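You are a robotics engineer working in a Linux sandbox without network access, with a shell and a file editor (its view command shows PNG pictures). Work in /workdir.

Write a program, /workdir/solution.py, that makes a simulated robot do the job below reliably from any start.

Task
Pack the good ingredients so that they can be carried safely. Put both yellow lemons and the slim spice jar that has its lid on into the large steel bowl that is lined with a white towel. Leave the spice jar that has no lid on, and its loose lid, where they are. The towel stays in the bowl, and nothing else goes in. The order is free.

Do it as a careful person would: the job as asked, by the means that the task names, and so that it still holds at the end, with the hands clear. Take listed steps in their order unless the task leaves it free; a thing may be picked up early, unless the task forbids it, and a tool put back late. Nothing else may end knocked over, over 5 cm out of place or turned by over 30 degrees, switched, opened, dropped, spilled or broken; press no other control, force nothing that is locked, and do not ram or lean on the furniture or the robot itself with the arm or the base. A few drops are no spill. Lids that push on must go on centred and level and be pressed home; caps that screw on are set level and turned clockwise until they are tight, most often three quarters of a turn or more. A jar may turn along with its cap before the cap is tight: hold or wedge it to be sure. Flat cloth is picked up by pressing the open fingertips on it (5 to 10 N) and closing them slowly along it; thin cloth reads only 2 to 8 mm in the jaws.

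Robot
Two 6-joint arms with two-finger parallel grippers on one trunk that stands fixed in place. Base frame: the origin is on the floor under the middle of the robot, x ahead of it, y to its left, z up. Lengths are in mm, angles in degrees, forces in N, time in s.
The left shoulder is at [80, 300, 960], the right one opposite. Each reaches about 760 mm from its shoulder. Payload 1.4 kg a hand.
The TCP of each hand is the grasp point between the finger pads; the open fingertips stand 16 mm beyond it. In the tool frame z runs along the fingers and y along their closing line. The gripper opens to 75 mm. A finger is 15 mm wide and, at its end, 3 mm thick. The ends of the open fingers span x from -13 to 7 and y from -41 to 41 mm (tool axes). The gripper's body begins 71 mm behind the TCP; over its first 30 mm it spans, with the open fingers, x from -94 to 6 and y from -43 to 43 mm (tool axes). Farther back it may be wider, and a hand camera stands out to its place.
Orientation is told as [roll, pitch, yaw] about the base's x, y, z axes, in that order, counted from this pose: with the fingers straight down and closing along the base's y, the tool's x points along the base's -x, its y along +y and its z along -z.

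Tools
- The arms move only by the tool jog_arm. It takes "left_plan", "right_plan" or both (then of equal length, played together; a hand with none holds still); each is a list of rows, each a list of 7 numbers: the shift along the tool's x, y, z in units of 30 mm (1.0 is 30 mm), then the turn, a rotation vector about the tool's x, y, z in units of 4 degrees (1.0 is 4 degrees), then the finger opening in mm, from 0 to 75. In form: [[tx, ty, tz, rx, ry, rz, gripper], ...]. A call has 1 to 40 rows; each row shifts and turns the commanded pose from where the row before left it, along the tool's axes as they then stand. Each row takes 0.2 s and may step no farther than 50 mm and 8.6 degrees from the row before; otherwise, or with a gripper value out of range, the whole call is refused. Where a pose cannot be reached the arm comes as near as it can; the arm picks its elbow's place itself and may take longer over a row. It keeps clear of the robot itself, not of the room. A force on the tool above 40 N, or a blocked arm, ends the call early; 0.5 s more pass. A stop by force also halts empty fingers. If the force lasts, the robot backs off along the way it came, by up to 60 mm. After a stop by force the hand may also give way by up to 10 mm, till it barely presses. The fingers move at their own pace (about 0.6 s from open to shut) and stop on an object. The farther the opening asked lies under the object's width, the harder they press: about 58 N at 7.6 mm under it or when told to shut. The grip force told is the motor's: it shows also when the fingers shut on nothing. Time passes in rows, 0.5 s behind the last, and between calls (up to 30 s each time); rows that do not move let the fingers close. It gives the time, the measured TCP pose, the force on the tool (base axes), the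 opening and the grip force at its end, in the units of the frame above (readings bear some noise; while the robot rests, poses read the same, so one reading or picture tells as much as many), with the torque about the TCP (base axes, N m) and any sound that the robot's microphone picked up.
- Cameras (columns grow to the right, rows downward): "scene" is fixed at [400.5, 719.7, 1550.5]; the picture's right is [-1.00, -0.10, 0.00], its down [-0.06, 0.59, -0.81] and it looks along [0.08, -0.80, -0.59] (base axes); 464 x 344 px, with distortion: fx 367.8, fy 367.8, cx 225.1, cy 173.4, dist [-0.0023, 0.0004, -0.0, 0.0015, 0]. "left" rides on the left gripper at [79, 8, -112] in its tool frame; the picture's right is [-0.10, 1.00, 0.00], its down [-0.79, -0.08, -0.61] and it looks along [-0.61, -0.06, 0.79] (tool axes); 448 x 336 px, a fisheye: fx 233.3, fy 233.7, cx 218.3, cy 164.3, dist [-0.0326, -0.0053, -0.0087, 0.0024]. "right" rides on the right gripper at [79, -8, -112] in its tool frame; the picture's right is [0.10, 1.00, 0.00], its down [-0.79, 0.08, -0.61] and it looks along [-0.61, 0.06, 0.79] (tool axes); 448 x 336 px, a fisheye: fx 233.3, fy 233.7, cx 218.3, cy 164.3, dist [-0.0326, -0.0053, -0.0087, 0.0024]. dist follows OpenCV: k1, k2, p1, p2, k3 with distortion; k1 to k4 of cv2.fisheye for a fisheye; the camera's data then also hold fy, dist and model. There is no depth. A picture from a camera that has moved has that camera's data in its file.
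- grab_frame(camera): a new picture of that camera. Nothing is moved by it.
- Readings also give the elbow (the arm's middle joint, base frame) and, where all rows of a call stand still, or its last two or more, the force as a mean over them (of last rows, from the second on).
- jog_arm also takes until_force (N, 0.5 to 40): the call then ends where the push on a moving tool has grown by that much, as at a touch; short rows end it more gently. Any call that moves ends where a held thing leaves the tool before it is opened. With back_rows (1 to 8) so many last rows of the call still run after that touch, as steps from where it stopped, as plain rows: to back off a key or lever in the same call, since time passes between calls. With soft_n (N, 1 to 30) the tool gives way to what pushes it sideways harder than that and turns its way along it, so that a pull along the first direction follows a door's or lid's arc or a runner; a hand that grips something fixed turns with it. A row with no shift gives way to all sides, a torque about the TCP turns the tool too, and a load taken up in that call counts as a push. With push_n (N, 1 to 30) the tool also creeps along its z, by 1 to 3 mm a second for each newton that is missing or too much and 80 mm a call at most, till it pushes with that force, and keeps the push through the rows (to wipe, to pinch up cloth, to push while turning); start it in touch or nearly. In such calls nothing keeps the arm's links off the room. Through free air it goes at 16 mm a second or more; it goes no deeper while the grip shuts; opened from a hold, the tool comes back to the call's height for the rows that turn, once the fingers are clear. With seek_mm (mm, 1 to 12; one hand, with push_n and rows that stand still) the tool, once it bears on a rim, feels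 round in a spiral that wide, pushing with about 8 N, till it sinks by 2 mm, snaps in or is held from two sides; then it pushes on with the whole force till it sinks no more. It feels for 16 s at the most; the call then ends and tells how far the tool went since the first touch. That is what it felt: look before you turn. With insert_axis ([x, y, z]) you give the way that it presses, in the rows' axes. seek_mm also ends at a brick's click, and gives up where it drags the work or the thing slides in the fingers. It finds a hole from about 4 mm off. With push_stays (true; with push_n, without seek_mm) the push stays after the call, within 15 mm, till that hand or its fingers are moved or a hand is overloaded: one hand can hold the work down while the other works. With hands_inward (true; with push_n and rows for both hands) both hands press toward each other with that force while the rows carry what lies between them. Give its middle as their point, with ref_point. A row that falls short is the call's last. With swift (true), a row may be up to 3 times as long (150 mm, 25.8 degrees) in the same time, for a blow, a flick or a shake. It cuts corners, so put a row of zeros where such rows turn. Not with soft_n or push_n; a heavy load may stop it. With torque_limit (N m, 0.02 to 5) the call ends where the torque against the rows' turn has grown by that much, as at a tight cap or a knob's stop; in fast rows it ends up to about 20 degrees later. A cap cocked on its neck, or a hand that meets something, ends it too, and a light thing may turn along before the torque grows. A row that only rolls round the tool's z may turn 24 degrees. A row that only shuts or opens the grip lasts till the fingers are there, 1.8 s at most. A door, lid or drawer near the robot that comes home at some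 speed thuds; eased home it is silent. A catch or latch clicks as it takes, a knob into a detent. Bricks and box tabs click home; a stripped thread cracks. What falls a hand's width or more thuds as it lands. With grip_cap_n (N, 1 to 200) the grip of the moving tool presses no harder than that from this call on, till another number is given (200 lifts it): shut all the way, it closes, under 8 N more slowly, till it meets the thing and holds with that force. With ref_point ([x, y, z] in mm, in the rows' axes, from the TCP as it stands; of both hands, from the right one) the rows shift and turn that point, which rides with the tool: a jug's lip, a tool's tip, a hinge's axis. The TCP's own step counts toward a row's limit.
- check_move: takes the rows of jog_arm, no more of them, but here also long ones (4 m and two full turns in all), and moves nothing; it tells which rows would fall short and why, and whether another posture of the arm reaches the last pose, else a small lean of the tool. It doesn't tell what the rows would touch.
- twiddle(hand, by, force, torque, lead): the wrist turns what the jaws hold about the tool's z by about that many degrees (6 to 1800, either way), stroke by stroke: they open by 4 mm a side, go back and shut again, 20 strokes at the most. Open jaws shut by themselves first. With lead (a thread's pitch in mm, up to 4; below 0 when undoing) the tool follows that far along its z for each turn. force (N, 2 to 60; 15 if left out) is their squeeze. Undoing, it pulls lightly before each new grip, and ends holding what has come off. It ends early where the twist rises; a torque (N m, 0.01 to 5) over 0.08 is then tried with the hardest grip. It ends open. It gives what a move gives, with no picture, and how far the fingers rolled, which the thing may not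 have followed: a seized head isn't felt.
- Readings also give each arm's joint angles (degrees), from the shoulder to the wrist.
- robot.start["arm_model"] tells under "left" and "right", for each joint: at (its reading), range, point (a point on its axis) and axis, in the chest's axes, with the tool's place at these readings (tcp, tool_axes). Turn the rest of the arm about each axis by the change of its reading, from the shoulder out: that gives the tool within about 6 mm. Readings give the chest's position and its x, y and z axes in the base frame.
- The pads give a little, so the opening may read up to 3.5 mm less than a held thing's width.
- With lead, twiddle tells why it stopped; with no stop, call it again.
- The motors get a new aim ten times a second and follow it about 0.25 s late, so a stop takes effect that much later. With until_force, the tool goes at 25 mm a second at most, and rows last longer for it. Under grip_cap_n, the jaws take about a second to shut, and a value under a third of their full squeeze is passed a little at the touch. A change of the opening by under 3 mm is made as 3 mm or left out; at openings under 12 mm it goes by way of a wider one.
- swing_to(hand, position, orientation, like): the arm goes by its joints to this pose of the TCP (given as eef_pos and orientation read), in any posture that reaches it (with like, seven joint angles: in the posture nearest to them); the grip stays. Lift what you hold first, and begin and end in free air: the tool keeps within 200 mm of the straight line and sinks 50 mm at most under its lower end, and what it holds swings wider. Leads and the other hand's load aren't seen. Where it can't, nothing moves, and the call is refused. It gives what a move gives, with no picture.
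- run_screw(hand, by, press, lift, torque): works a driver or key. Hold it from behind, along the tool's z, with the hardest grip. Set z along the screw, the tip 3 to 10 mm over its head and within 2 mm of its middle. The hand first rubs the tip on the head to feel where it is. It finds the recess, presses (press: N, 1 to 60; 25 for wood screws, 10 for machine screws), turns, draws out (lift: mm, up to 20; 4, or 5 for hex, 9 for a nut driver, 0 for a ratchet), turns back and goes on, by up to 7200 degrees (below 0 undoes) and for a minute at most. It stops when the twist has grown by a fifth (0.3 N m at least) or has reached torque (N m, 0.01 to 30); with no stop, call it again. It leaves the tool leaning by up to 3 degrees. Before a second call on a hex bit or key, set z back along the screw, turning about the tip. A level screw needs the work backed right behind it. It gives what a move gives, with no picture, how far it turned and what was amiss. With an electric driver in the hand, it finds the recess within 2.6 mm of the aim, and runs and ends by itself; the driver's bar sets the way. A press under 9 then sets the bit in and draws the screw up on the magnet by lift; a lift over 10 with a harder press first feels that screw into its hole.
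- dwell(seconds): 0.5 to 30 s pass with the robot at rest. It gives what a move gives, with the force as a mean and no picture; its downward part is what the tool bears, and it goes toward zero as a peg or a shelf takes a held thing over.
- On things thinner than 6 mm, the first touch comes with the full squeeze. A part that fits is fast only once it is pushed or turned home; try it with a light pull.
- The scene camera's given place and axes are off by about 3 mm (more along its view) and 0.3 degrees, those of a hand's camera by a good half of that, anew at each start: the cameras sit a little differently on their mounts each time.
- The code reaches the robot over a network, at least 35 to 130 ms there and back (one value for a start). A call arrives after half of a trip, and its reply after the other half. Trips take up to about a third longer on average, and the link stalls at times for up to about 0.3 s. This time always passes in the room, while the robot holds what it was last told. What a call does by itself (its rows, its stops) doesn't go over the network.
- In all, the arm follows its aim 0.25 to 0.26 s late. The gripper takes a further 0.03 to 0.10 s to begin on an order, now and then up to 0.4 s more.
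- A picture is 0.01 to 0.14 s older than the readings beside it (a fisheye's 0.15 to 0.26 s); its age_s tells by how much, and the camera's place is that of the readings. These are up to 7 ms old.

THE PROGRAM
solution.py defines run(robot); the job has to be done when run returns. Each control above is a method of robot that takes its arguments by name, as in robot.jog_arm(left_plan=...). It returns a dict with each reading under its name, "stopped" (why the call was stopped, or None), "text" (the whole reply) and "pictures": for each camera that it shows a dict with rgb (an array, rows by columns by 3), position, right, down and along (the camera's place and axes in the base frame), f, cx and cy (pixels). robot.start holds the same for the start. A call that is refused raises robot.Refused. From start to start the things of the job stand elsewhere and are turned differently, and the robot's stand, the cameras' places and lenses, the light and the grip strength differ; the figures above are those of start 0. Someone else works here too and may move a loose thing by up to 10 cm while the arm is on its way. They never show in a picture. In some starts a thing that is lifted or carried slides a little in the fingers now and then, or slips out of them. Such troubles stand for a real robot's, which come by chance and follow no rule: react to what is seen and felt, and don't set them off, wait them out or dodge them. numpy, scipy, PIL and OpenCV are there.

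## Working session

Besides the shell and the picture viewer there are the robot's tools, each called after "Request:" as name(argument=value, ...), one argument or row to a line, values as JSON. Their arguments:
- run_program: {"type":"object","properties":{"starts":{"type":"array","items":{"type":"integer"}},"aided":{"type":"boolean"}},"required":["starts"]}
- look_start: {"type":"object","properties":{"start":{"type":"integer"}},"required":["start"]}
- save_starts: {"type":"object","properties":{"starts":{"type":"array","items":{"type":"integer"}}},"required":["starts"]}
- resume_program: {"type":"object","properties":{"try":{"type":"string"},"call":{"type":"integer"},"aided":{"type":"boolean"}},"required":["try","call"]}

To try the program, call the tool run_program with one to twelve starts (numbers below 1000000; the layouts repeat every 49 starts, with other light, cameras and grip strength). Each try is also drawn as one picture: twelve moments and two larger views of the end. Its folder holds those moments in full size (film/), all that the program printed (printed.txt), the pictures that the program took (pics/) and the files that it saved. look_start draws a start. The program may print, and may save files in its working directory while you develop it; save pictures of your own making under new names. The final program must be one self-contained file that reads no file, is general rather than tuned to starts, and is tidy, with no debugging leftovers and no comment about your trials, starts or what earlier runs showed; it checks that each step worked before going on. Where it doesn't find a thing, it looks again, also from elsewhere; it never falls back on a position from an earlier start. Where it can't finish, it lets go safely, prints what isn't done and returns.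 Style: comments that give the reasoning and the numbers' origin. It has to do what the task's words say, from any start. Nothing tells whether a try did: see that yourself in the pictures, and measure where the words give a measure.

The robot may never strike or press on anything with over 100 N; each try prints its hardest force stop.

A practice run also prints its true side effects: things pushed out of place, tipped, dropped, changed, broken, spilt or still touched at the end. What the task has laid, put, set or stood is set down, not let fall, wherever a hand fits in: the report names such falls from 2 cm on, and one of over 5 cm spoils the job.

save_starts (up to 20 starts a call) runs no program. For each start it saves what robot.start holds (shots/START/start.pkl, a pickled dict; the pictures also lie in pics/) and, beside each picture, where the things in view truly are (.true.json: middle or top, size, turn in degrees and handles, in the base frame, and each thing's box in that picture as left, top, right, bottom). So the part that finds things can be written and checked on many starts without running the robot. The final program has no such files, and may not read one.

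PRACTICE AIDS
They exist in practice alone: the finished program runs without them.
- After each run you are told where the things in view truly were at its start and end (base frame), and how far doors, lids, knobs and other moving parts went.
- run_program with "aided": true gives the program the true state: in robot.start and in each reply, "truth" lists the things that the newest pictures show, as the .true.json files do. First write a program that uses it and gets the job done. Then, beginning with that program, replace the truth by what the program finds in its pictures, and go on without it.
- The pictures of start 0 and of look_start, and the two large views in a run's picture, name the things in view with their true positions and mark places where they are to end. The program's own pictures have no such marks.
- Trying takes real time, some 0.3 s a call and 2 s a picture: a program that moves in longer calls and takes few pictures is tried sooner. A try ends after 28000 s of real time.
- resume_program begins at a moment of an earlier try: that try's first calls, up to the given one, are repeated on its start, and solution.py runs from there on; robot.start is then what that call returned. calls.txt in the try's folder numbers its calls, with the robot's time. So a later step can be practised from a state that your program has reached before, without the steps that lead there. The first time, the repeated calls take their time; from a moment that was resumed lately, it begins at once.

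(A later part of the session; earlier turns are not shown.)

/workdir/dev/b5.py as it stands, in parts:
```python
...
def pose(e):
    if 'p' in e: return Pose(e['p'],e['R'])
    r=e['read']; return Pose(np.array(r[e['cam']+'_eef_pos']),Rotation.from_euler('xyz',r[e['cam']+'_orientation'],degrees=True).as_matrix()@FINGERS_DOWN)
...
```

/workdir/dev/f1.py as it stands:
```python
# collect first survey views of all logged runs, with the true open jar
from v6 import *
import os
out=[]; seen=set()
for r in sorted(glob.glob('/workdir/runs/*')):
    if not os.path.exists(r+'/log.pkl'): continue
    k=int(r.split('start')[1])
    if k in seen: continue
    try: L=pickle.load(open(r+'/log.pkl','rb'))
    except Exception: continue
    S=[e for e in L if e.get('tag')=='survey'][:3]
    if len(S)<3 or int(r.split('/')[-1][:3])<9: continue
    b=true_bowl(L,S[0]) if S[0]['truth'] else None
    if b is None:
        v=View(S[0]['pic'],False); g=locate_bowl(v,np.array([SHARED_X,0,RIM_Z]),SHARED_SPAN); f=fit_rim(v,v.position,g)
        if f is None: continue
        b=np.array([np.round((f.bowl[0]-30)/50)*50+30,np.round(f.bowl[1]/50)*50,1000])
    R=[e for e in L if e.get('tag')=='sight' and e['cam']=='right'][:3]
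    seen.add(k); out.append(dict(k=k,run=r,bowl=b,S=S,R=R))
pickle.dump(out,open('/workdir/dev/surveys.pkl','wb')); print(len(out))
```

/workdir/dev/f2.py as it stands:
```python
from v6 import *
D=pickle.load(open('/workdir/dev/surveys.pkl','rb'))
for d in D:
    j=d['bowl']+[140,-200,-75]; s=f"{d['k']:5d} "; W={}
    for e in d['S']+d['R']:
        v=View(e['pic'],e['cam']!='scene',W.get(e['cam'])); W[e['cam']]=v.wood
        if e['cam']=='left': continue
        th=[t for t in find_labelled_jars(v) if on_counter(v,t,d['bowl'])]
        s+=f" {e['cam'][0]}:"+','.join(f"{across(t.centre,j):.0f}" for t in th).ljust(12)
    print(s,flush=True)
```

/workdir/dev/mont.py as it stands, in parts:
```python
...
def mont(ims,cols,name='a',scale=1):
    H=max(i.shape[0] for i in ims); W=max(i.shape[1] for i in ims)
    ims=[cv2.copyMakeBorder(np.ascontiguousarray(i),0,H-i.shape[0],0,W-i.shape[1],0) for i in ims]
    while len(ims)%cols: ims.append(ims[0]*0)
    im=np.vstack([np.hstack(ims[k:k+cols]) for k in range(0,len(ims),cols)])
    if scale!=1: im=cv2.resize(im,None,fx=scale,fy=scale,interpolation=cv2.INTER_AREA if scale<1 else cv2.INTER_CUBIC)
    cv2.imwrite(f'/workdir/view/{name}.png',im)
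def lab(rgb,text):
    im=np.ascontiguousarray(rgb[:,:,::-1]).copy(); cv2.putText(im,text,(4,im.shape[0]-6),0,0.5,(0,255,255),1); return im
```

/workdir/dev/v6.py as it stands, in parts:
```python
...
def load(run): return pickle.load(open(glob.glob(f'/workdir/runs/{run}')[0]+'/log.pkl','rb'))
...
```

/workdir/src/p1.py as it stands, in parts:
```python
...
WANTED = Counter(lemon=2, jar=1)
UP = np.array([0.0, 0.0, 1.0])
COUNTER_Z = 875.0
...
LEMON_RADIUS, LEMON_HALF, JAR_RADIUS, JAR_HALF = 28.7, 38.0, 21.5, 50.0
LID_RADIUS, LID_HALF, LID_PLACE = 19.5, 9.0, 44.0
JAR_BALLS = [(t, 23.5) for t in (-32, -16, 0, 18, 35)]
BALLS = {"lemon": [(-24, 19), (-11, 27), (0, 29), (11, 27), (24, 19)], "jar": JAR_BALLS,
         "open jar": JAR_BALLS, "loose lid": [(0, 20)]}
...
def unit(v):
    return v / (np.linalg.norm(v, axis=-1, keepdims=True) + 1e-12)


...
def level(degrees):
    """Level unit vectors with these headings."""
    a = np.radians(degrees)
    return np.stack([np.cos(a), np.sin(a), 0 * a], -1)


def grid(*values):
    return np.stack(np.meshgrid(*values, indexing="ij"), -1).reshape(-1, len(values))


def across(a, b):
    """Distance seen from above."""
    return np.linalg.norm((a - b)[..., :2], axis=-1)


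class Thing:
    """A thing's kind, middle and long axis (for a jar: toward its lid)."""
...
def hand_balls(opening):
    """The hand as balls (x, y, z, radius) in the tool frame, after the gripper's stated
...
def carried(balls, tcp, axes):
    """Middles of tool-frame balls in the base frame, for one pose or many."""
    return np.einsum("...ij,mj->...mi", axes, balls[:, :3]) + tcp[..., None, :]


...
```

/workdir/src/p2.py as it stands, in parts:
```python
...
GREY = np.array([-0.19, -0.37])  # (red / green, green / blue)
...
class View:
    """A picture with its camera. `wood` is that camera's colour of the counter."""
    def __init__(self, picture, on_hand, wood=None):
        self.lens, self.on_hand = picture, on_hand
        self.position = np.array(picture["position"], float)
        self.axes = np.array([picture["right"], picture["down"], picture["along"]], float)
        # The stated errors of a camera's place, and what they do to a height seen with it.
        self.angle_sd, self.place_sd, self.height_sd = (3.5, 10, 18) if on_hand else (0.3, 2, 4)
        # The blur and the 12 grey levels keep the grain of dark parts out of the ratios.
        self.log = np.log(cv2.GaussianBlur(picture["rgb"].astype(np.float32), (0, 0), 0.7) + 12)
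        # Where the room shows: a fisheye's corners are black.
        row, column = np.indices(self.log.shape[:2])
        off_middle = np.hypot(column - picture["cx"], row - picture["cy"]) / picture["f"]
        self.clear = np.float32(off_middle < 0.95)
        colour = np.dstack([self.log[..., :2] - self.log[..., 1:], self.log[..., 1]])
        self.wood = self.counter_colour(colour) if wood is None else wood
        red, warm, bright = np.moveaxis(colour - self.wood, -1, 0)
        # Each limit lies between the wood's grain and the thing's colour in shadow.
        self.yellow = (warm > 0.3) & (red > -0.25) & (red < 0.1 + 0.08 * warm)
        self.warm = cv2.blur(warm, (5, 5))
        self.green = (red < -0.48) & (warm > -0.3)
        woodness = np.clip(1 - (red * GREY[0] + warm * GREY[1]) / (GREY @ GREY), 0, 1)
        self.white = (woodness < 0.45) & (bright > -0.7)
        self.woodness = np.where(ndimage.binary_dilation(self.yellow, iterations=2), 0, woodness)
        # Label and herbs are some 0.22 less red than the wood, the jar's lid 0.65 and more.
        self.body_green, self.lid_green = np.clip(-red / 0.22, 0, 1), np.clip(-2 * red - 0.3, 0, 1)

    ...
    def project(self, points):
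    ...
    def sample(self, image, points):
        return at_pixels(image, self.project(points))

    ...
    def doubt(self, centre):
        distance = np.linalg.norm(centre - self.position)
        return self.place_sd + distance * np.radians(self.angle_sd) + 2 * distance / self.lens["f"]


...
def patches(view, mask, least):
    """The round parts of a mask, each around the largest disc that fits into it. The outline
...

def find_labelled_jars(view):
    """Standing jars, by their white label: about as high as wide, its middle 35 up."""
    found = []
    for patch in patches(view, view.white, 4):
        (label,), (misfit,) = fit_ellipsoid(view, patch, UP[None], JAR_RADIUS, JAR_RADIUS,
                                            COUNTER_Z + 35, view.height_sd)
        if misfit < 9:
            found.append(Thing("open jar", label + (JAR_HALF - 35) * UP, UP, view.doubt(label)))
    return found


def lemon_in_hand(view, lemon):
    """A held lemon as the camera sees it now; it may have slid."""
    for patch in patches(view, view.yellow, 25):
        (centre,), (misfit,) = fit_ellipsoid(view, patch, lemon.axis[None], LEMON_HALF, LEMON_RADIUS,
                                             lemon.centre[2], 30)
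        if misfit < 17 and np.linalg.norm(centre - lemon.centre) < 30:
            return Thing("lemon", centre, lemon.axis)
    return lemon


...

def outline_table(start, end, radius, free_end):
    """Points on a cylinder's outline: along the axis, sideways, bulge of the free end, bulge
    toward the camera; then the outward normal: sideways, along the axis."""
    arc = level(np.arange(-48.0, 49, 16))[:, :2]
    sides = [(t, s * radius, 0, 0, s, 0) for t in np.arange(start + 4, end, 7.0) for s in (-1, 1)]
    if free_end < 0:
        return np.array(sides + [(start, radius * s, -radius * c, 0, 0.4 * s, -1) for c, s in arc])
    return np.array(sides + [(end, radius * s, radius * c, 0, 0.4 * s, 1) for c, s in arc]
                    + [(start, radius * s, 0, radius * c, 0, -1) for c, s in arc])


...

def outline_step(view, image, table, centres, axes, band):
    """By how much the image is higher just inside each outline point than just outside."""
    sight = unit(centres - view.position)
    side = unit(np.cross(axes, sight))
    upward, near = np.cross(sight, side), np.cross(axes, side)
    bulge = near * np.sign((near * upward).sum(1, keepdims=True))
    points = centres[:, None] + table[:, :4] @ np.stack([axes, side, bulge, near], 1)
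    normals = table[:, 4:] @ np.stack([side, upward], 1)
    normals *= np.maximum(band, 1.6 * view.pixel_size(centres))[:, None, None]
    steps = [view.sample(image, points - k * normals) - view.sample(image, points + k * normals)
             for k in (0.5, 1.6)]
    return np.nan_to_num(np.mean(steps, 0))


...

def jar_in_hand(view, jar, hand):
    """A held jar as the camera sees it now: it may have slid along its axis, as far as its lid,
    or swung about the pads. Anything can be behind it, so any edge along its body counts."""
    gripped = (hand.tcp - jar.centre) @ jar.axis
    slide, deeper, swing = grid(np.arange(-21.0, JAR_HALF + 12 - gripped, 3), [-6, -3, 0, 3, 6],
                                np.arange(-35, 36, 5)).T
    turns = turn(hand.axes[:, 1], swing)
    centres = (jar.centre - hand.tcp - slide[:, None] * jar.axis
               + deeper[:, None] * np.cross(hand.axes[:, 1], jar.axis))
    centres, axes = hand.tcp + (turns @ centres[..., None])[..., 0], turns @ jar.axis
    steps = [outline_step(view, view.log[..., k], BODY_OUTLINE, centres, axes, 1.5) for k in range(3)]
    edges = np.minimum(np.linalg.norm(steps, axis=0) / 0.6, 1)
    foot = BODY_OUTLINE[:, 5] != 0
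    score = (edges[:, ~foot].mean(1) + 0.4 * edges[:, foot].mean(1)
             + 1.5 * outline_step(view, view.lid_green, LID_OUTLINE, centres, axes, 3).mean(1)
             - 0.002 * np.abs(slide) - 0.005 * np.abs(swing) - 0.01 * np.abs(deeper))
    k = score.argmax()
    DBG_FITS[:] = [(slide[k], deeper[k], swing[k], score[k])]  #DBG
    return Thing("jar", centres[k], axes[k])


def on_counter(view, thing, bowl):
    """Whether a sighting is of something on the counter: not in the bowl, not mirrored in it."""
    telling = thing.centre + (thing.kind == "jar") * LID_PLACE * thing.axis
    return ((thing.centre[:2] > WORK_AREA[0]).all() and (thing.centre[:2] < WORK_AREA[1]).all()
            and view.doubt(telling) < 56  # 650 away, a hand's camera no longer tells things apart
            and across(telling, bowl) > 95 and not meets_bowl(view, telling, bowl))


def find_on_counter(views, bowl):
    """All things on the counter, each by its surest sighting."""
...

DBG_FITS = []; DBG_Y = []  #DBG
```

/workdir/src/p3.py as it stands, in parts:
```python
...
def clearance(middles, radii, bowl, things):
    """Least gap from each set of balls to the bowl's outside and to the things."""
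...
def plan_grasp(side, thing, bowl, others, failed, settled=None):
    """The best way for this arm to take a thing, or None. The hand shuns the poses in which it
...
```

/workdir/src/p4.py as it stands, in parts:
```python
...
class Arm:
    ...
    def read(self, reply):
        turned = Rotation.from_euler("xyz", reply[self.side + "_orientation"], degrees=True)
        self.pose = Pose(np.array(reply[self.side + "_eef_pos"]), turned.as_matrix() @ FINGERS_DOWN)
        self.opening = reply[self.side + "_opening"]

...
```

```bash
cd /workdir/dev; sed -i "s/    if k in seen: continue/    if k in seen or int(r.split('\/')[-1][:3])<9: continue/" f1.py; python3 f1.py && python3 f2.py
```

```text
59
    1  s:             r:41           r:             r:             r:            
   10  s:             r:             r:             r:             r:            
   11  s:             r:             r:             r:             r:            
   12  s:             r:15           r:             r:             r:            
    3  s:             r:6            r:             r:             r:            
    4  s:             r:             r:             r:             r:            
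    5  s:             r:             r:             r:             r:            
    6  s:             r:41           r:             r:             r:            
    7  s:             r:             r:             r:             r:            
    9  s:             r:             r:             r:             r:            
   13  s:             r:39           r:             r:             r:            
   14  s:             r:             r:             r:             r:            
   15  s:             r:             r:             r:             r:            
   17  s:             r:             r:             r:             r:            
   18  s:             r:39           r:             r:             r:            
   19  s:617          r:             r:             r:             r:            
    2  s:             r:17           r:             r:             r:            
   20  s:             r:29           r:             r:             r:            
   21  s:             r:2            r:             r:             r:            
   23  s:             r:6            r:             r:             r:            
   24  s:             r:19           r:             r:             r:            
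   25  s:             r:33           r:             r:             r:            
   26  s:             r:19           r:             r:             r:            
   27  s:             r:             r:             r:             r:            
   28  s:             r:             r:             r:             r:            
   29  s:             r:30           r:             r:             r:            
   30  s:             r:             r:             r:             r:            
   31  s:             r:             r:             r:             r:            
   32  s:             r:             r:             r:             r:            
   33  s:             r:24           r:             r:23           r:27          
   34  s:             r:             r:             r:             r:            
   35  s:             r:             r:             r:             r:            
   36  s:             r:             r:             r:             r:            
   37  s:             r:32           r:             r:             r:            
   38  s:             r:33           r:             r:             r:            
   39  s:             r:14           r:             r:             r:            
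  101  s:             r:11           r:             r:             r:            
  103  s:             r:             r:             r:             r:            
  106  s:             r:             r:             r:             r:            
  112  s:             r:3            r:             r:             r:            
  117  s:             r:             r:             r:             r:            
  120  s:             r:             r:             r:             r:            
  129  s:             r:22           r:             r:             r:            
  134  s:             r:             r:             r:             r:            
   98  s:             r:             r:             r:             r:            
   50  s:             r:19           r:             r:10           r:            
   53  s:             r:             r:             r:             r:            
   57  s:             r:             r:             r:             r:            
   63  s:             r:             r:             r:             r:            
   71  s:             r:9            r:             r:             r:            
   80  s:             r:             r:             r:             r:            
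 1004  s:             r:9            r:             r:             r:            
  495  s:             r:             r:             r:             r:            
  502  s:             r:             r:             r:             r:            
  509  s:             r:             r:             r:             r:            
  514  s:             r:             r:             r:             r:            
  523  s:             r:23           r:             r:23           r:20          
  986  s:             r:56           r:             r:             r:            
  999  s:             r:             r:             r:             r:            
```

```bash
cd /workdir/dev; cat mont.py; cat > f3.py <<'E'
from v6 import *
D=pickle.load(open('/workdir/dev/surveys.pkl','rb')); ims=[]
for d in D[int(sys.argv[1])::int(sys.argv[2])]:
    j=d['bowl']+[140,-200,-75]
    for e in (d['S'][0],d['S'][2]):
        v=View(e['pic'],e['cam']!='scene'); c=v.project(j); h=32
        if not (h<c[0]<v.log.shape[1]-h and h<c[1]<v.log.shape[0]-h): c=np.clip(c,h,[v.log.shape[1]-h-1,v.log.shape[0]-h-1])
        x,y=c.astype(int); cr=lambda a:cv2.resize(a[y-h:y+h,x-h:x+h],None,fx=2.4,fy=2.4,interpolation=cv2.INTER_CUBIC)
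        ims.append(lab(cr(e['pic']['rgb']),f"{d['k']}")); m=np.dstack([v.woodness*255]*3).astype(np.uint8); ims.append(cr(m))
mont(ims,12)
E
python3 f3.py 0 3
```

```text
import cv2,numpy as np
def mont(ims,cols,name='a',scale=1):
    H=max(i.shape[0] for i in ims); W=max(i.shape[1] for i in ims)
    ims=[cv2.copyMakeBorder(np.ascontiguousarray(i),0,H-i.shape[0],0,W-i.shape[1],0) for i in ims]
    while len(ims)%cols: ims.append(ims[0]*0)
    im=np.vstack([np.hstack(ims[k:k+cols]) for k in range(0,len(ims),cols)])
    if scale!=1: im=cv2.resize(im,None,fx=scale,fy=scale,interpolation=cv2.INTER_AREA if scale<1 else cv2.INTER_CUBIC)
    cv2.imwrite(f'/workdir/view/{name}.png',im)
def lab(rgb,text):
    im=np.ascontiguousarray(rgb[:,:,::-1]).copy(); cv2.putText(im,text,(4,im.shape[0]-6),0,0.5,(0,255,255),1); return im
```

View /workdir/view/a.png

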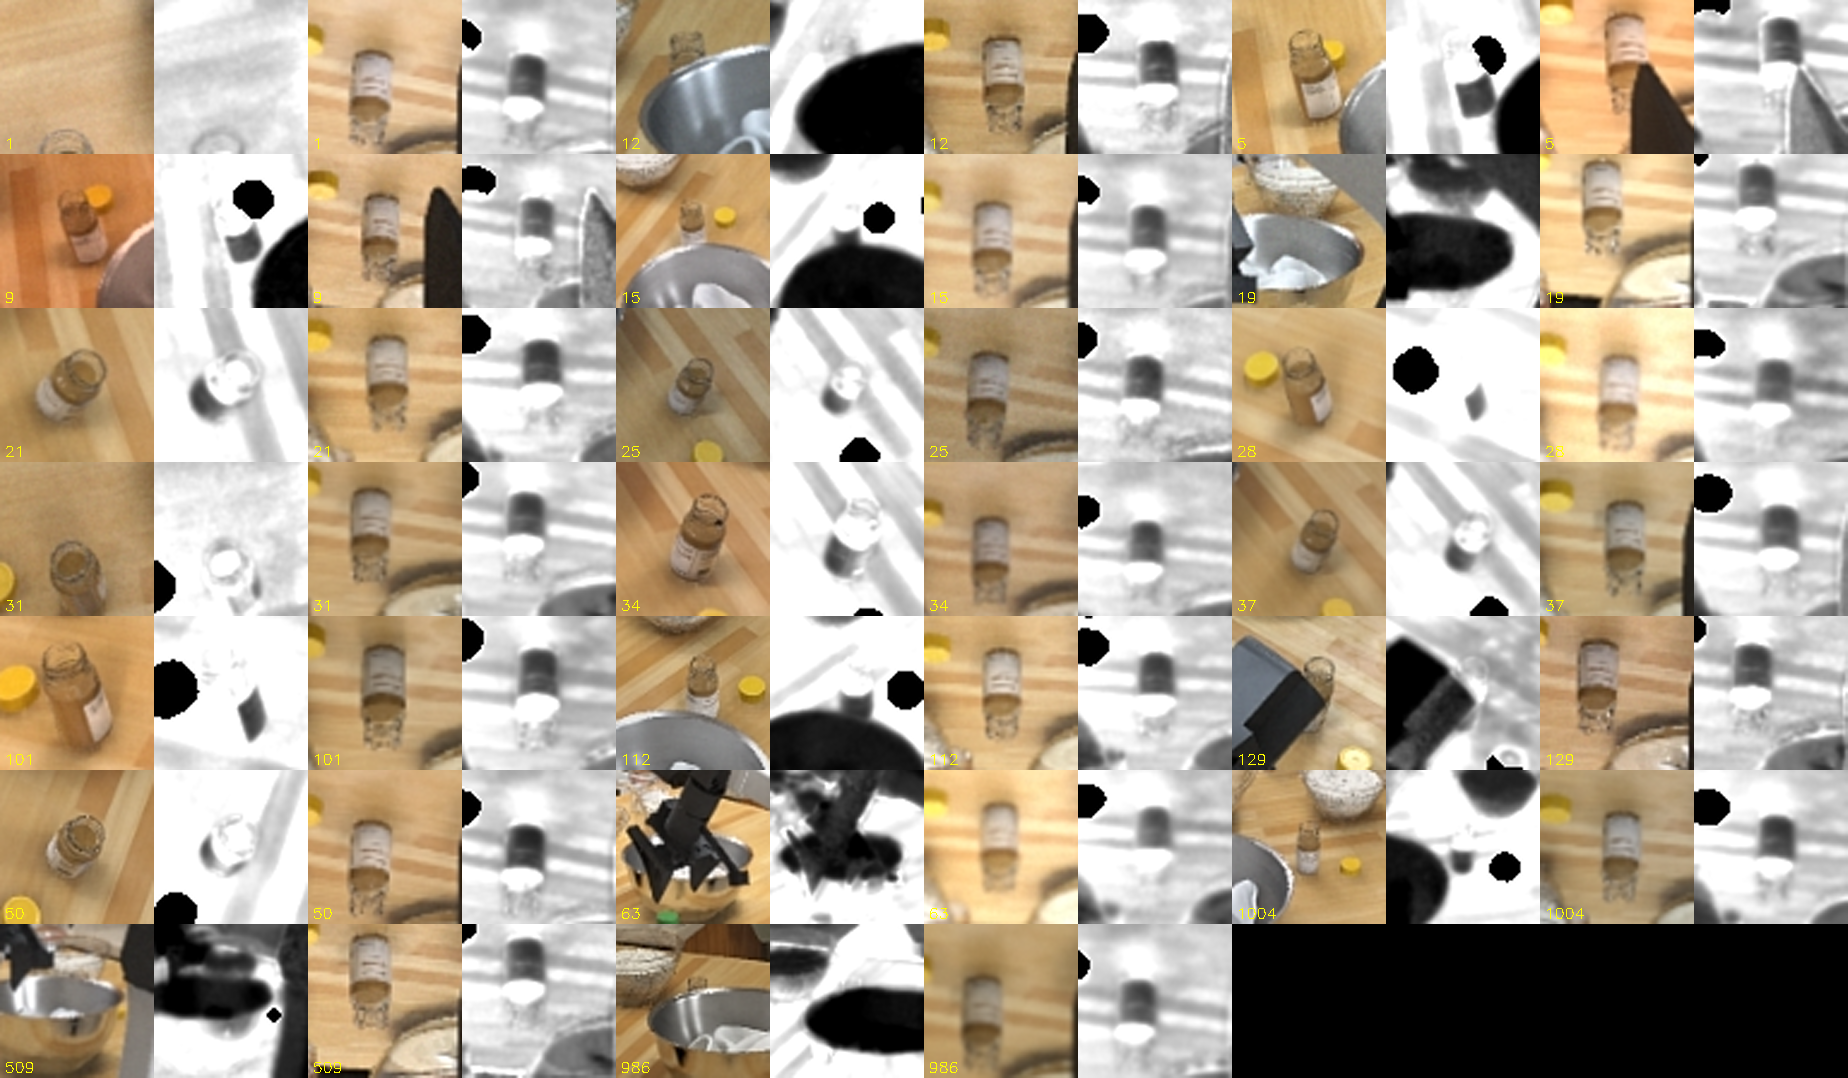

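```bash
cd /workdir/dev; cat > f4.py <<'E'
from v6 import *
D=pickle.load(open('/workdir/dev/surveys.pkl','rb'))
def pale(v):
    colour=np.dstack([v.log[...,:2]-v.log[...,1:],v.log[...,1]]); red,warm,bright=np.moveaxis(colour-v.wood,-1,0)
    w=np.clip(1-(red*GREY[0]+warm*GREY[1])/(GREY@GREY),0,1)
    return np.clip((0.8-w)/0.4,0,1)*(bright>-0.7)
def table(a,b,r):
    arc=level(np.arange(-48.,49,16))[:,:2]
    sides=[(t,s*r,0,0,s,0) for t in np.linspace(a+4,b-4,7) for s in(-1,1)]
    return np.array(sides+[(t,JAR_RADIUS*s,0,JAR_RADIUS*c,0,n) for t,n in((a,-1),(b,1)) for c,s in arc])
if __name__=='__main__':
  for d in D[::3]:
    j=d['bowl']+[140,-200,-75]; s=f"{d['k']:5d}"
    e=d['S'][0]; v=View(e['pic'],False); p=pale(v); res=[]
    C=j+grid(np.arange(-8,9,2.),np.arange(-8,9,2.),[0])
    for a in range(-48,-30,3):
      for b in range(-2,20,3):
        for r in (17,19,21):
          sc=outline_step(v,p,table(a,b,r),C,np.tile(UP,(len(C),1)),1.5).mean(1); res.append((round(sc.max(),2),a,b,r))
    s+=str(max(res))
    e=d['S'][2]; v=View(e['pic'],True); p=pale(v); res=[]
    sight=unit(j-v.position); side=unit(np.cross(UP,sight)); up=np.cross(sight,side)
    C=j+grid(np.arange(-40,41,3.),np.arange(-40,41,3.))@[side,up]
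    k=outline_step(v,p,table(-40,8,20),C,np.tile(UP,(len(C),1)),3).mean(1).argmax(); C=C[k]+grid(np.arange(-4,5,1.),np.arange(-8,9,1.))@[side,up]
    for a in (-42,):
      for b in range(-2,20,2):
        for r in (18,19,20,21,22):
          sc=outline_step(v,p,table(a,b,r),C,np.tile(UP,(len(C),1)),1.5).mean(1); res.append((round(sc.max(),2),a,b,r))
    print(s,max(res))
E
python3 f4.py | sed 's/np.float32//g; s/np.float64//g'
```

```text
    1((0.0), -33, 19, 21) ((0.63), -42, 4, 20)
   12((0.13), -33, 19, 21) ((0.69), -42, 6, 20)
    5((0.69), -39, 7, 19) ((0.61), -42, 4, 18)
    9((0.68), -36, 10, 19) ((0.62), -42, 2, 19)
   15((0.48), -33, 16, 21) ((0.61), -42, 4, 19)
   19((0.06), -33, 19, 21) ((0.59), -42, 6, 20)
   21((0.45), -39, 10, 21) ((0.69), -42, 6, 21)
   25((0.44), -42, 1, 19) ((0.64), -42, 4, 20)
   28((0.26), -33, 10, 19) ((0.53), -42, 4, 18)
   31((0.1), -39, -2, 17) ((0.65), -42, 4, 20)
   34((0.49), -33, 10, 17) ((0.62), -42, 4, 19)
   37((0.47), -36, 10, 19) ((0.63), -42, 4, 21)
  101((0.36), -48, 1, 19) ((0.61), -42, 4, 20)
  112((0.49), -33, 16, 21) ((0.7), -42, 4, 21)
  129((0.08), -36, 7, 21) ((0.66), -42, 4, 21)
   50((0.26), -33, 19, 21) ((0.7), -42, 6, 21)
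   63((0.0), -33, 19, 21) ((0.56), -42, 4, 19)
 1004((0.7), -45, 1, 21) ((0.71), -42, 6, 21)
  509((0.24), -48, -2, 19) ((0.65), -42, 6, 21)
  986((0.1), -33, 19, 21) ((0.6), -42, 4, 20)
```

```bash
cd /workdir; cp -r src dev/keep/src_023; python3 - <<'E'
import re
p='/workdir/src/p2.py'; s=open(p).read()
old=s[s.index('def find_labelled_jars'):s.index('def lemon_in_hand')]
s=s.replace(old,'')
old=s[s.index('def outline_table'):s.index('def outline_step')]
s=s.replace(old,'''def outline_table(start, end, radius, free=(), seams=()):
    """Points on a cylinder's outline: along the axis, sideways, bulge of a free end, bulge toward
    the camera; then the outward normal: sideways, along the axis. -1 names the start, 1 the end."""
    arc, ends = level(np.arange(-48.0, 49, 16))[:, :2], {-1: start, 1: end}
    return np.array(
        [(t, s * radius, 0, 0, s, 0) for t in np.arange(start + 4, end, 7.0) for s in (-1, 1)]
        + [(ends[k], radius * s, k * radius * c, 0, 0.4 * s, k) for k in free for c, s in arc]
        + [(ends[k], radius * s, 0, radius * c, 0, k) for k in seams for c, s in arc])


BODY_OUTLINE = outline_table(-JAR_HALF + 1, 18, JAR_RADIUS, free=[-1])
LID_OUTLINE = outline_table(LID_PLACE - LID_HALF, LID_PLACE + LID_HALF, LID_RADIUS, [1], [-1])
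LABEL_OUTLINE = outline_table(LABEL_PLACE - LABEL_HALF, LABEL_PLACE + LABEL_HALF, 20, seams=[-1, 1])


''')
s=s.replace('''def jar_in_hand(view''','''def find_open_jars(view):
    """Standing jars with no green on top. Spice and glass look like wood, so the label tells."""
    found = []
    steps, rises = np.arange(-6.0, 7, 2), np.linspace(-2.5, 2.5, 11)
    for patch in patches(view, view.pale > 0.5, 3):
        heights = COUNTER_Z + JAR_HALF + LABEL_PLACE + rises * view.height_sd
        ways = (heights - view.position[2]) / min(patch.sight[2], -0.05)
        fitting = (ways * patch.half_angle > 0.4 * JAR_RADIUS) & (ways * patch.half_angle < 1.3 * JAR_RADIUS)
        if not fitting.any():
            continue
        way, *shift = grid(ways[fitting], steps, steps).T
        centres = (view.position + way[:, None] * patch.sight + np.transpose(shift) @ view.axes[:2]
                   + JAR_RADIUS * unit(patch.sight * [1, 1, 0]) - LABEL_PLACE * UP)
        scores = (outline_step(view, view.pale, LABEL_OUTLINE, centres, np.tile(UP, (len(way), 1)), 1.5).mean(1)
                  - 0.02 * ((centres[:, 2] - COUNTER_Z - JAR_HALF) / view.height_sd)**2)
        centre = centres[scores.argmax()]
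        DBG_J.append((centre, scores.max(), view.sample(view.lid_green, centre[None] + LID_PLACE * UP)[0]))  #DBG
        if scores.max() > 0.35 and not view.sample(view.lid_green, centre[None] + LID_PLACE * UP) > 0.5:
            found.append(Thing("open jar", centre, UP, view.doubt(centre) + 60 * (1 - scores.max())))
    return found


def jar_in_hand(view''')
s=s.replace('find_labelled_jars','find_open_jars').replace('DBG_FITS = []; DBG_Y = []','DBG_FITS = []; DBG_Y = []; DBG_J = []')
s=s.replace('''        self.white = (woodness < 0.45) & (bright > -0.7)
''','''        self.pale = np.clip(2 - 2.5 * woodness, 0, 1) * (bright > -0.7)
''')
open(p,'w').write(s)
p='/workdir/src/p1.py'; s=open(p).read()
s=s.replace('''LID_RADIUS, LID_HALF, LID_PLACE = 19.5, 9.0, 44.0
''','''LID_RADIUS, LID_HALF, LID_PLACE = 19.5, 9.0, 44.0
LABEL_HALF, LABEL_PLACE = 23.0, -17.0
''')
open(p,'w').write(s)
E
cd dev; cat > f2.py <<'E'
from v6 import *
import time
D=pickle.load(open('/workdir/dev/surveys.pkl','rb')); T=[]
for d in D:
    j=d['bowl']+[140,-200,-75]; s=f"{d['k']:5d} "; W={}
    for e in d['S']+d['R']:
        v=View(e['pic'],e['cam']!='scene',W.get(e['cam'])); W[e['cam']]=v.wood
        DBG_J.clear(); t0=time.time(); find_open_jars(v); T.append(time.time()-t0)
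        th=[(c,sc,g) for c,sc,g in DBG_J if sc>0.22 and not g>0.5 and on_counter(v,Thing('open jar',c,UP),d['bowl'])]
        s+=f" {e['cam'][0]}:"+','.join(f"{across(c,j):.0f}/{sc*100:.0f}" for c,sc,g in th).ljust(20)
    print(s,flush=True)
print(np.mean(T),np.max(T))
E
python3 f2.py
```

```text
    1  s:                     l:440/39,471/23        r:35/66                r:23/64                r:20/63                r:18/61               
   10  s:350/28               l:434/31               r:                     r:9/70                 r:308/36,12/64         r:18/52,369/57,431/35,335/41
   11  s:4/29                 l:849/29,412/45        r:496/23,27/66         r:432/55,410/37,19/68,439/43,441/45 r:406/77               r:499/25              
   12  s:386/26               l:371/27,477/22        r:15/72                r:20/74,413/54,475/39  r:12/69                r:20/75               
    3  s:415/26,6/70          l:                     r:5/68                 r:13/68,350/65,451/63  r:15/70                r:11/70,128/26        
    4  s:                     l:484/38,548/23        r:                     r:172/23               r:368/23               r:126/22,295/24       
    5  s:453/46,7/71,563/28   l:451/43,496/31,468/23 r:18/60                r:22/50                r:59/23                r:61/37,164/38        
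    6  s:99/27,45/39          l:403/28               r:29/70                r:15/52                r:17/50                r:347/29,340/26,448/31,435/23,11/48
    7  s:                     l:378/30               r:8/62                 r:98/37                r:172/26               r:60/23               
    9  s:467/22,461/39,432/31,514/28,412/32,9/73 l:399/39               r:                     r:402/24,19/55         r:                     r:                    
   13  s:557/43               l:471/34               r:42/76                r:11/74                r:380/25,223/28,16/79,252/48 r:230/24,26/75,111/37 
   14  s:698/26,522/40,550/34,437/23,447/31 l:376/30               r:4/73                 r:10/63                r:37/40                r:82/23               
   15  s:329/25,468/29,460/28 l:520/50,490/32,454/33 r:39/65                r:6/71                 r:14/43                r:111/30              
   17  s:367/32               l:413/37               r:27/64                r:412/27,25/59,433/49,439/44,428/55 r:18/61,410/57,458/44  r:215/28,17/24,4/29   
   18  s:5/60                 l:497/29               r:25/72                r:                     r:                     r:                    
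   19  s:338/31,292/44,270/46,261/45,259/37,274/38,856/25,353/35,363/38 l:606/51,562/38        r:35/61                r:219/42,25/27         r:87/30                r:                    
    2  s:434/24,499/43,483/25 l:573/60,502/40        r:17/75                r:21/77                r:21/73                r:94/23,21/58         
   20  s:591/28               l:487/36,581/26        r:29/68                r:11/61                r:8/50                 r:45/39,1/46,355/37   
   21  s:863/27,11/49         l:618/56,567/38,565/24 r:543/26,9/74          r:9/73                 r:10/63                r:61/37               
   23  s:373/33,403/24        l:375/24,476/53        r:6/70                 r:11/47                r:46/38                r:                    
   24  s:859/28,851/41,519/47,2/72,338/34 l:524/39,629/35,439/23 r:7/68                 r:5/58                 r:8/65                 r:18/62               
   25  s:910/26,8/49          l:912/24,583/40        r:20/68                r:18/55,402/25,419/33  r:355/25,392/38,20/48  r:375/37,449/36,427/24,334/27,22/37
   26  s:427/30,6/69          l:388/30,491/22        r:28/74                r:39/53                r:89/58                r:379/28,381/23,87/38 
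   27  s:6/53                 l:480/49,609/56        r:67/62                r:45/33                r:44/33                r:57/26               
   28  s:478/24,517/28,506/48,539/26,3/24 l:523/29,397/25        r:40/59                r:89/32,33/36          r:                     r:93/30               
   29  s:483/42               l:336/26,359/29        r:31/71                r:406/26,35/59         r:389/39,407/37,26/55  r:366/24,391/36,24/59 
   30  s:                     l:852/27,439/35,479/22 r:160/27,34/60         r:191/54,255/54        r:                     r:372/25,333/24       
   31  s:614/30               l:542/34               r:20/69                r:213/23,455/26        r:353/29               r:365/31              
   32  s:                     l:574/38,596/41,547/24 r:48/50                r:100/34,207/46        r:135/35,327/32        r:142/35,155/34,12/22,96/24
   33  s:5/62                 l:555/36               r:29/77                r:27/68                r:25/70,429/29         r:26/69,213/22,214/27 
   34  s:7/50,570/28,529/24,389/39,398/31 l:                     r:                     r:11/38                r:355/27,10/34         r:365/36,446/30,7/37  
   35  s:                     l:534/27,446/25        r:                     r:20/42,83/41          r:131/33,146/23        r:                    
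   36  s:7/58                 l:378/27               r:58/63                r:16/69                r:8/69,290/23          r:7/65                
   37  s:2/54,919/30          l:403/32               r:20/67                r:22/44                r:7/47                 r:114/43,79/39        
   38  s:5/61                 l:569/57,504/38        r:27/72                r:20/80,394/24         r:7/73                 r:6/71,111/30         
   39  s:563/35               l:427/35               r:17/73                r:6/57                 r:12/55                r:393/35,4/45         
  101  s:725/32,347/27,553/32,587/34,608/35,633/35,665/38,468/46,514/52,690/37,362/33,363/29,367/35,386/23 l:                     r:9/65                 r:335/29,11/71         r:15/68                r:15/64               
  103  s:2/68,462/44,239/22,235/22 l:450/45,492/26        r:12/49                r:                     r:                     r:32/34,217/54        
  106  s:4/52,389/28          l:485/42,477/24,547/24 r:34/58                r:161/28,12/53         r:1/49,49/32           r:50/36,88/22         
  112  s:                     l:                     r:1/74                 r:10/43                r:                     r:                    
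  117  s:553/41,391/38        l:611/56,566/37        r:19/65                r:                     r:231/43               r:                    
  120  s:382/26,12/42         l:475/29               r:13/70                r:373/23,8/65,258/46   r:7/63                 r:92/36               
  129  s:483/32               l:572/57,516/40,554/32 r:21/70                r:355/23,198/24,205/25 r:357/30               r:376/29              
  134  s:377/28,2/49,443/41   l:380/30               r:72/70                r:29/70,98/25          r:28/67,381/47,196/34  r:16/74,395/53        
   98  s:823/35,523/31        l:567/34               r:27/63                r:                     r:                     r:70/34,96/30         
   50  s:                     l:443/35,530/24        r:22/68                r:390/26,9/51          r:10/69                r:13/73               
   53  s:                     l:494/39,554/24        r:                     r:85/42                r:                     r:375/23              
   57  s:397/25               l:488/40,471/23,545/25 r:28/62                r:188/23,43/36         r:2/39,440/39,409/31   r:55/31,268/37,91/28  
   63  s:100/57               l:536/27               r:13/60                r:12/63,497/27         r:                     r:                    
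   71  s:13/65                l:478/30               r:8/76                 r:6/61                 r:14/73,219/36,226/33  r:11/71               
   80  s:524/31,4/70          l:571/52,554/30,513/27 r:17/63                r:                     r:                     r:82/57               
 1004  s:861/42,858/50,6/74,852/29,519/45,326/39,481/52,654/43,800/30 l:625/35,440/25        r:5/72                 r:21/66                r:1/58                 r:14/64               
  495  s:448/42               l:450/43               r:13/53                r:502/31,242/34        r:58/31                r:33/32               
  502  s:                     l:356/29               r:24/57                r:13/60                r:16/60                r:164/35,13/62        
  509  s:400/39               l:606/52,570/37,493/23 r:31/68                r:135/35,10/31         r:                     r:                    
  514  s:314/45,86/29         l:541/31,450/23        r:10/70                r:3/67                 r:16/61                r:213/30,14/51        
  523  s:453/25               l:553/36               r:27/72                r:22/67                r:23/69                r:23/54               
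  986  s:429/42               l:400/30               r:39/64                r:22/48,423/39         r:392/32,15/45         r:343/30,343/27,71/38 
  999  s:275/35,360/25,9/38   l:601/47,559/42,519/35 r:19/51                r:9/23                 r:127/31               r:487/40              
0.07740611208360748 0.1903066635131836
```

```bash
cd /workdir; python3 - <<'E'
p='/workdir/src/p2.py'; s=open(p).read()
s=s.replace("self.pale = np.clip(2 - 2.5 * woodness, 0, 1) * (bright > -0.7)","self.pale = np.where(bright > -0.7, np.clip(2 - 2.5 * woodness, 0, 1), 0.5)")
open(p,'w').write(s)
E
cd dev; sed -i 's/sc>0.22/sc>0.33/; s/ljust(20)/ljust(14)/' f2.py; python3 f2.py
```

```text
    1  s:               l:440/39         r:35/66          r:23/56          r:20/52          r:19/53         
   10  s:               l:               r:               r:15/59          r:17/49          r:18/43,369/36  
   11  s:               l:411/44         r:27/66          r:431/34,19/61   r:406/47         r:              
   12  s:               l:               r:15/72          r:9/60,413/36    r:12/61          r:20/55         
    3  s:6/70           l:               r:5/67           r:3/60,372/39    r:2/54           r:11/53         
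    4  s:               l:484/38         r:               r:               r:               r:              
    5  s:453/45,7/71    l:451/43         r:16/58          r:22/44          r:               r:              
    6  s:               l:               r:29/70          r:15/46          r:16/44          r:11/40         
    7  s:               l:               r:8/62           r:               r:               r:              
    9  s:461/38,9/73    l:399/38         r:               r:41/38          r:               r:              
   13  s:557/43         l:               r:42/73          r:11/74          r:16/79,252/34   r:26/75         
   14  s:               l:               r:4/73           r:10/59          r:               r:              
   15  s:               l:520/50         r:39/65          r:6/51           r:17/35          r:              
   17  s:               l:413/37         r:27/64          r:24/52          r:18/48          r:              
   18  s:5/60           l:               r:25/72          r:               r:               r:              
   19  s:               l:606/51,562/38  r:35/59          r:               r:               r:              
    2  s:499/41         l:573/60,502/40  r:17/74          r:21/68          r:21/63          r:19/53         
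   20  s:               l:487/36         r:29/67          r:8/47           r:25/36          r:1/33          
   21  s:11/49          l:618/56,567/38  r:9/73           r:9/67           r:10/52          r:              
   23  s:               l:               r:6/69           r:11/44          r:               r:              
   24  s:518/43,2/72,338/35 l:               r:7/68           r:5/58           r:8/58           r:18/48         
   25  s:8/49           l:               r:20/68          r:18/49          r:20/43          r:              
   26  s:6/69           l:               r:28/72          r:39/38          r:89/35          r:              
   27  s:6/53           l:480/49,616/37  r:67/62          r:               r:               r:              
   28  s:506/48         l:               r:40/59          r:               r:               r:              
   29  s:484/33         l:               r:31/71          r:23/56          r:25/49          r:24/51         
   30  s:               l:439/35         r:34/60          r:191/43         r:               r:              
   31  s:               l:               r:20/69          r:               r:               r:              
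   32  s:               l:574/38,596/41  r:48/49          r:207/36         r:               r:              
   33  s:5/62           l:555/36         r:29/77          r:27/66          r:25/64          r:26/58         
   34  s:7/48           l:               r:               r:17/35          r:               r:7/33          
   35  s:               l:               r:               r:103/38,116/38  r:               r:              
   36  s:7/58           l:               r:58/63          r:16/62          r:8/63           r:7/53          
   37  s:2/54           l:               r:20/67          r:86/37          r:93/42          r:114/41,79/37  
   38  s:5/61           l:569/57,504/38  r:27/72          r:20/71          r:7/59           r:6/64          
   39  s:563/35         l:427/35         r:17/72          r:12/49          r:12/42          r:16/34         
  101  s:468/46,514/33  l:               r:8/63           r:11/60          r:1/53           r:15/46         
  103  s:2/67,462/41    l:450/44         r:13/44          r:               r:               r:              
  106  s:4/52           l:485/42         r:34/58          r:12/43          r:               r:              
  112  s:               l:               r:1/74           r:10/40          r:               r:              
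  117  s:553/41         l:611/56,566/37  r:19/65          r:               r:               r:              
  120  s:12/42          l:               r:13/69          r:8/52           r:7/45           r:              
  129  s:               l:572/57         r:21/68          r:               r:               r:              
  134  s:2/49           l:               r:72/70          r:29/69          r:13/66          r:16/70         
   98  s:               l:               r:27/63          r:               r:               r:              
   50  s:               l:443/35         r:22/68          r:7/43           r:10/68          r:13/63         
   53  s:               l:492/39         r:               r:85/35          r:               r:              
   57  s:               l:480/39         r:28/62          r:               r:2/33           r:              
   63  s:102/45         l:               r:13/60          r:12/52          r:               r:              
   71  s:13/65          l:               r:8/76           r:6/55           r:14/70          r:11/70         
   80  s:4/70           l:571/52         r:17/62          r:               r:               r:82/40         
 1004  s:6/74,520/44,485/34,656/34 l:               r:5/72           r:4/60           r:2/54           r:14/49         
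  495  s:               l:450/42         r:13/52          r:               r:               r:              
  502  s:               l:               r:40/55          r:13/42          r:10/44          r:13/38         
  509  s:403/37         l:606/52,570/37  r:31/68          r:               r:               r:              
  514  s:               l:               r:10/70          r:3/57           r:15/51          r:14/49         
  523  s:               l:553/36         r:27/72          r:22/65          r:20/57          r:20/45         
  986  s:               l:               r:39/64          r:22/47          r:23/41          r:              
  999  s:9/37           l:601/47,559/42  r:19/50          r:               r:               r:              
0.07794840995874783 0.19878125190734863
```

```bash
cd /workdir; sed -i 's/scores.max() > 0.35 and/scores.max() > 0.45 and/' src/p2.py; cd dev; cat > f5.py <<'E'
from v6 import *
D=pickle.load(open('/workdir/dev/surveys.pkl','rb'))
for d in D:
    j=Thing('open jar',d['bowl']+[140,-200,-75],UP); s=f"{d['k']:5d} "
    V=[View(e['pic'],e['cam']!='scene') for e in d['S']]
    th=find_on_counter(V,d['bowl'])
    s+='open '+','.join(f"{across(t.centre,j.centre):.0f}" for t in th if t.kind=='open jar').ljust(12)
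    for t in sorted(th,key=lambda t:t.centre[1]):
        if t.kind not in WANTED: continue
        side='left' if t.centre[1]>d['bowl'][1] else 'right'
        for k,o in enumerate((th,[x for x in th if x.kind!='open jar'])):
            g=plan_grasp(side,t,d['bowl'],o,[])
            if k==0: first=g and g.cost; s+=f" | {t.kind[0]}{side[0].upper()}"
            if k==0 or (g and g.cost)!=first:
                h=hand_balls(75)
                s+=f" {g and round(g.cost)}"+(f"(true gap {min(clearance(carried(h,g.pose.tcp-b*g.pose.axes[:,2],g.pose.axes),h[:,3],np.array([0,0,0.]),[j]) for b in (0,45,90)):.0f})" if g and side=='right' else '')
    print(s,flush=True)
E
python3 f5.py
```

```text
    1 open 35           | lR 3(true gap 126) | lL 2 | jL 0
   10 open              | lR 3(true gap 154) | lL 10 | jL 0
   11 open 27           | lR 4(true gap 199) | jL 0 | lL 3
   12 open 15           | lR 2(true gap 157) | jL 0 | lL 6
    3 open 6            | lR 3(true gap 92) | jL 2 | lL 24
    4 open              | lR 5(true gap 151) | jL 0 | lL 26
    5 open 7            | lR 2(true gap 187) | lL 8 | jL 0
    6 open 29           | lR 8(true gap 193) | jL 0 | lL 25
    7 open 8            | lR 15(true gap 113) | jL 0 | lL 40
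    9 open 9            | lR 2(true gap 221) | lL 28 | jL 0
   13 open 42           | lR 1(true gap 163) | lL 15 | jL 0
   14 open 4            | lR 1(true gap 108) | jL 0 | lL 22
   15 open 39           | lR 7(true gap 83) | lL 30 | jL 0
   17 open 27           | lR 2(true gap 149) | jL 0 | lL 6
   18 open 5            | lR 1(true gap 104) | lL 5 | jL 0
   19 open 35           | lR 1(true gap 175) | jL 0 | lL 11
    2 open 17           | lR 2(true gap 141) | lL 46 | jL 0
   20 open 29           | lR 3(true gap 81) | jL 0 | lL 8
   21 open 11           | lR 1(true gap 155) | lL 3 | jL 0
   23 open 6            | lR 2(true gap 170) | jL 0 | lL 17
   24 open 2            | lR 2(true gap 146) | jL 0 | lL 14
   25 open 8            | lR 7(true gap 138) | lL 1 | jL 0
   26 open 6            | lR 1(true gap 159) | jL 2 | lL 12
   27 open 6            | lR 2(true gap 28) | lL 4 | jL 0
   28 open 40           | lR 1(true gap 209) | lL 11 | jL 0
   29 open 31           | lR 3(true gap 141) | jL 0 | lL 19
   30 open 34           | lR 4(true gap 149) | jL 0 | lL 4
   31 open 20           | lR 5(true gap 203) | lL 25 | jL 0
   32 open 48           | lR 11(true gap 31) | lL 9 | jL 0
   33 open 5            | lR 4(true gap 195) | lL 1 | jL 0
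   34 open 7            | lR 10(true gap 164) | jL 0 | lL 2
   35 open              | lR 2(true gap 114) | jL 0 | lL 4
   36 open 7            | lR 3(true gap 84) | jL 0 | lL 19
   37 open 2            | lR 3(true gap 109) | jL 0 | lL 1
   38 open 5            | lR 8(true gap 90) | lL 3 | jL 0
   39 open 17           | lR 5(true gap 128) | jL 0 | lL 9
  101 open 8            | lR 3(true gap 87) | jL 2 | lL 26
  103 open 2            | lR 2(true gap 178) | lL 6 | jL 0
  106 open 4            | lR 1(true gap 25) 1(true gap 14) | jL 0 | lL 3
  112 open 1            | lR 1(true gap 114) | jL 0 | lL 21
  117 open 19           | lR 1(true gap 154) | jL 0 | lL 8
  120 open 13           | lR 1(true gap 146) | jL 0 | lL 3
  129 open 21           | lR 5(true gap 210) | lL 16 | jL 0
  134 open 2            | lR 5(true gap 78) | jL 0 | lL 19
   98 open 27           | lR 1(true gap 202) | jL 0 | lL 2
   50 open 22           | lR 2(true gap 122) | lL 3 | jL 0
   53 open              | lR 5(true gap 151) | jL 0 | lL 21
   57 open 28           | lR 1(true gap 12) | jL 0 | lL 3
   63 open 13           | lR 1(true gap 114) | jL 0 | lL 27
   71 open 13           | lR 2(true gap 152) | jL 0 | lL 3
   80 open 4            | lR 4(true gap 162) | lL 22 | jL 0
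 1004 open 6            | lR 2(true gap 142) | jL 0 | lL 10
  495 open 13           | lR 2(true gap 178) | lL 4 | jL 0
  502 open 40           | lR 2(true gap 139) | jL 0 | lL 6
  509 open 31           | lR 1(true gap 150) | jL 0 | lL 9
  514 open 10           | lR 2(true gap 147) | jL 0 | lL 10
  523 open 27           | lR 4(true gap 177) | lL 1 | jL 0
  986 open 39           | lR 9(true gap 146) | jL 0 | lL 25
  999 open 19           | lR 1(true gap 170) | jL 2 | lL 36
```

```bash
cd /workdir; cut -c1-215 runs/023_start12/notes.txt | sed -n 70,100p
```

```text
 101.4 #57 reach left 1 [624.6 196.4 943. ] [0.3 0.3 1.6] 0.37
 101.4 #58   T left  oreg[5482,-48954,-59993] lemo[658,199,904] lemo[952,-469,903] stee[580,1,937] whit[575,-1,919] whit[945,131,982] big[960,15,935] biga[960,9,898] cumi[720,-200,925] stee[1035,214,899] lid[700,-28
 101.4 #58 sight left (lemon [661.8 200.7 901.2] [0.4 0.9 0. ] 35)
 101.4 #58 grasp 1 False (12 36 15 38 496 34 0 0 52) [0.5 0.9 0. ]
 104.2 #60 reach left 1 [646.1 197.9 914.3] [-0.4 -0.4 -1.1] 0.50
 104.2 #61   T left  oreg[5482,-48954,-59993] lemo[658,199,904] lemo[952,-469,903] stee[580,1,937] whit[575,-1,919] whit[945,131,982] big[960,15,935] biga[960,9,898] stee[1035,214,899] cumi[720,-200,925] lid[700,-28
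 104.2 #61 sight left (lemon [668.8 199.7 897. ] [0.2 1.  0. ] 37)
 104.2 #61 grasp 2 False (10 41 15 38 501 34 0 0 60) [0.4 0.9 0. ]
 109.1 #66 reach left 3 [666.5 197.5 892.6] [-1.4 -0.1  6.8] 0.25
 110.0 #67 STOP stopped in row 1 (left hand): the force on the tool passed its limit at 40 N (the readings are from after the stop); the commanded pose is now the measured one | 80.0] / chest position: [0.2, 0.0, 95
 116.1 #70 reach left 1 [ 666.8  197.9 1089.6] [-1.4  1.6  1.4] 0.16
 116.1 #70 release (31 18 -19 30 120 924 924 918 928 -78)
 122.0 #71 reach left 0 [ 600.1   33.5 1103.3] [0.8 0.2 1.7] 0.99
 122.0 #72   T left  oreg[5482,-48954,-59993] lemo[603,41,1103] lemo[952,-469,903] stee[580,1,937] whit[575,-1,919] cumi[720,-200,925] whit[945,131,982] lid[700,-280,884] big[960,15,935] biga[960,9,898]
 122.0 #72 in hand 50.3 [7.7 0.5 7.3] 
 122.0 #72 release (31 18 -29 30 100 929 929 918 928 -80)
 125.4 #75 reach left 2 [ 591.6   29.9 1103.9] [-0.2  0.2 -0.8] 0.11
 125.4 #76   T left  oreg[5482,-48954,-59993] lemo[591,35,1101] lemo[952,-469,903] stee[580,1,937] whit[575,-1,919] cumi[720,-200,925] lid[700,-280,884] whit[945,131,982] big[960,15,935] biga[960,9,898]
 125.4 #76 in hand 50.3 [-1.3  1.5  1.7] 
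 125.4 #76 aim ([ 584.5    3.5 1000. ] [0.  0.6 0. ] -4.0) (0.22 0.91)
 126.6 #77 reach left 0 [ 593.    28.9 1102.8] [ 1.  -0.3 -0.2] 0.50
 126.6 #78   T left  oreg[5482,-48954,-59993] lemo[594,34,1099] lemo[952,-469,903] stee[580,1,937] whit[575,-1,919] cumi[720,-200,925] whit[945,131,982] lid[700,-280,884] big[960,15,935] biga[960,9,898]
 126.6 #78 in hand 50.3 [-1.2  1.6  1.9] 
 126.6 #78 aim ([ 584.4    3.1 1000. ] [0.  0.7 0. ] -4.1) (0.23 0.91)
 144.6 #100 lower left [615.4  16.8 934.9] 933.6 918.5 [ 0.   1.3  2.7 -0.6  3.8  2.5  5.2  3.3  2.1 -0.3  1.5 -0.2  5.1  6.5  5.9  5.1  3.5  5.4  6.5  8.6 11.8 17.2]
 144.6 #101   T left down oreg[5482,-48954,-59993] lemo[616,24,933] lemo[952,-469,903] stee[580,1,937] whit[577,-3,908] cumi[720,-200,925] lid[700,-280,884] big[960,15,935] biga[960,9,898] whit[945,131,982] smal[900
 145.8 #103   T left open oreg[5482,-48954,-59993] lemo[623,31,926] lemo[952,-469,903] stee[580,1,937] whit[575,-2,906] cumi[720,-200,925] lid[700,-280,884] big[960,15,935] biga[960,9,898] whit[945,131,982] smal[900
 147.6 #104 withdrawn [-14.8   8.7  17.7]
 150.0 #105 reach left 0 [ 603.1   24.3 1100.8] [-1.2  2.5  3.5] 0.22
 151.6 #106 reach left 0 [ 484.8   30.2 1107.4] [ 2.  -1.7  2.1] 0.77
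 151.6 #107   T left  oreg[5482,-48954,-59993] lemo[623,28,924] lemo[952,-469,903] stee[580,1,937] whit[570,-2,910] cumi[720,-200,925] lid[700,-280,884]
```

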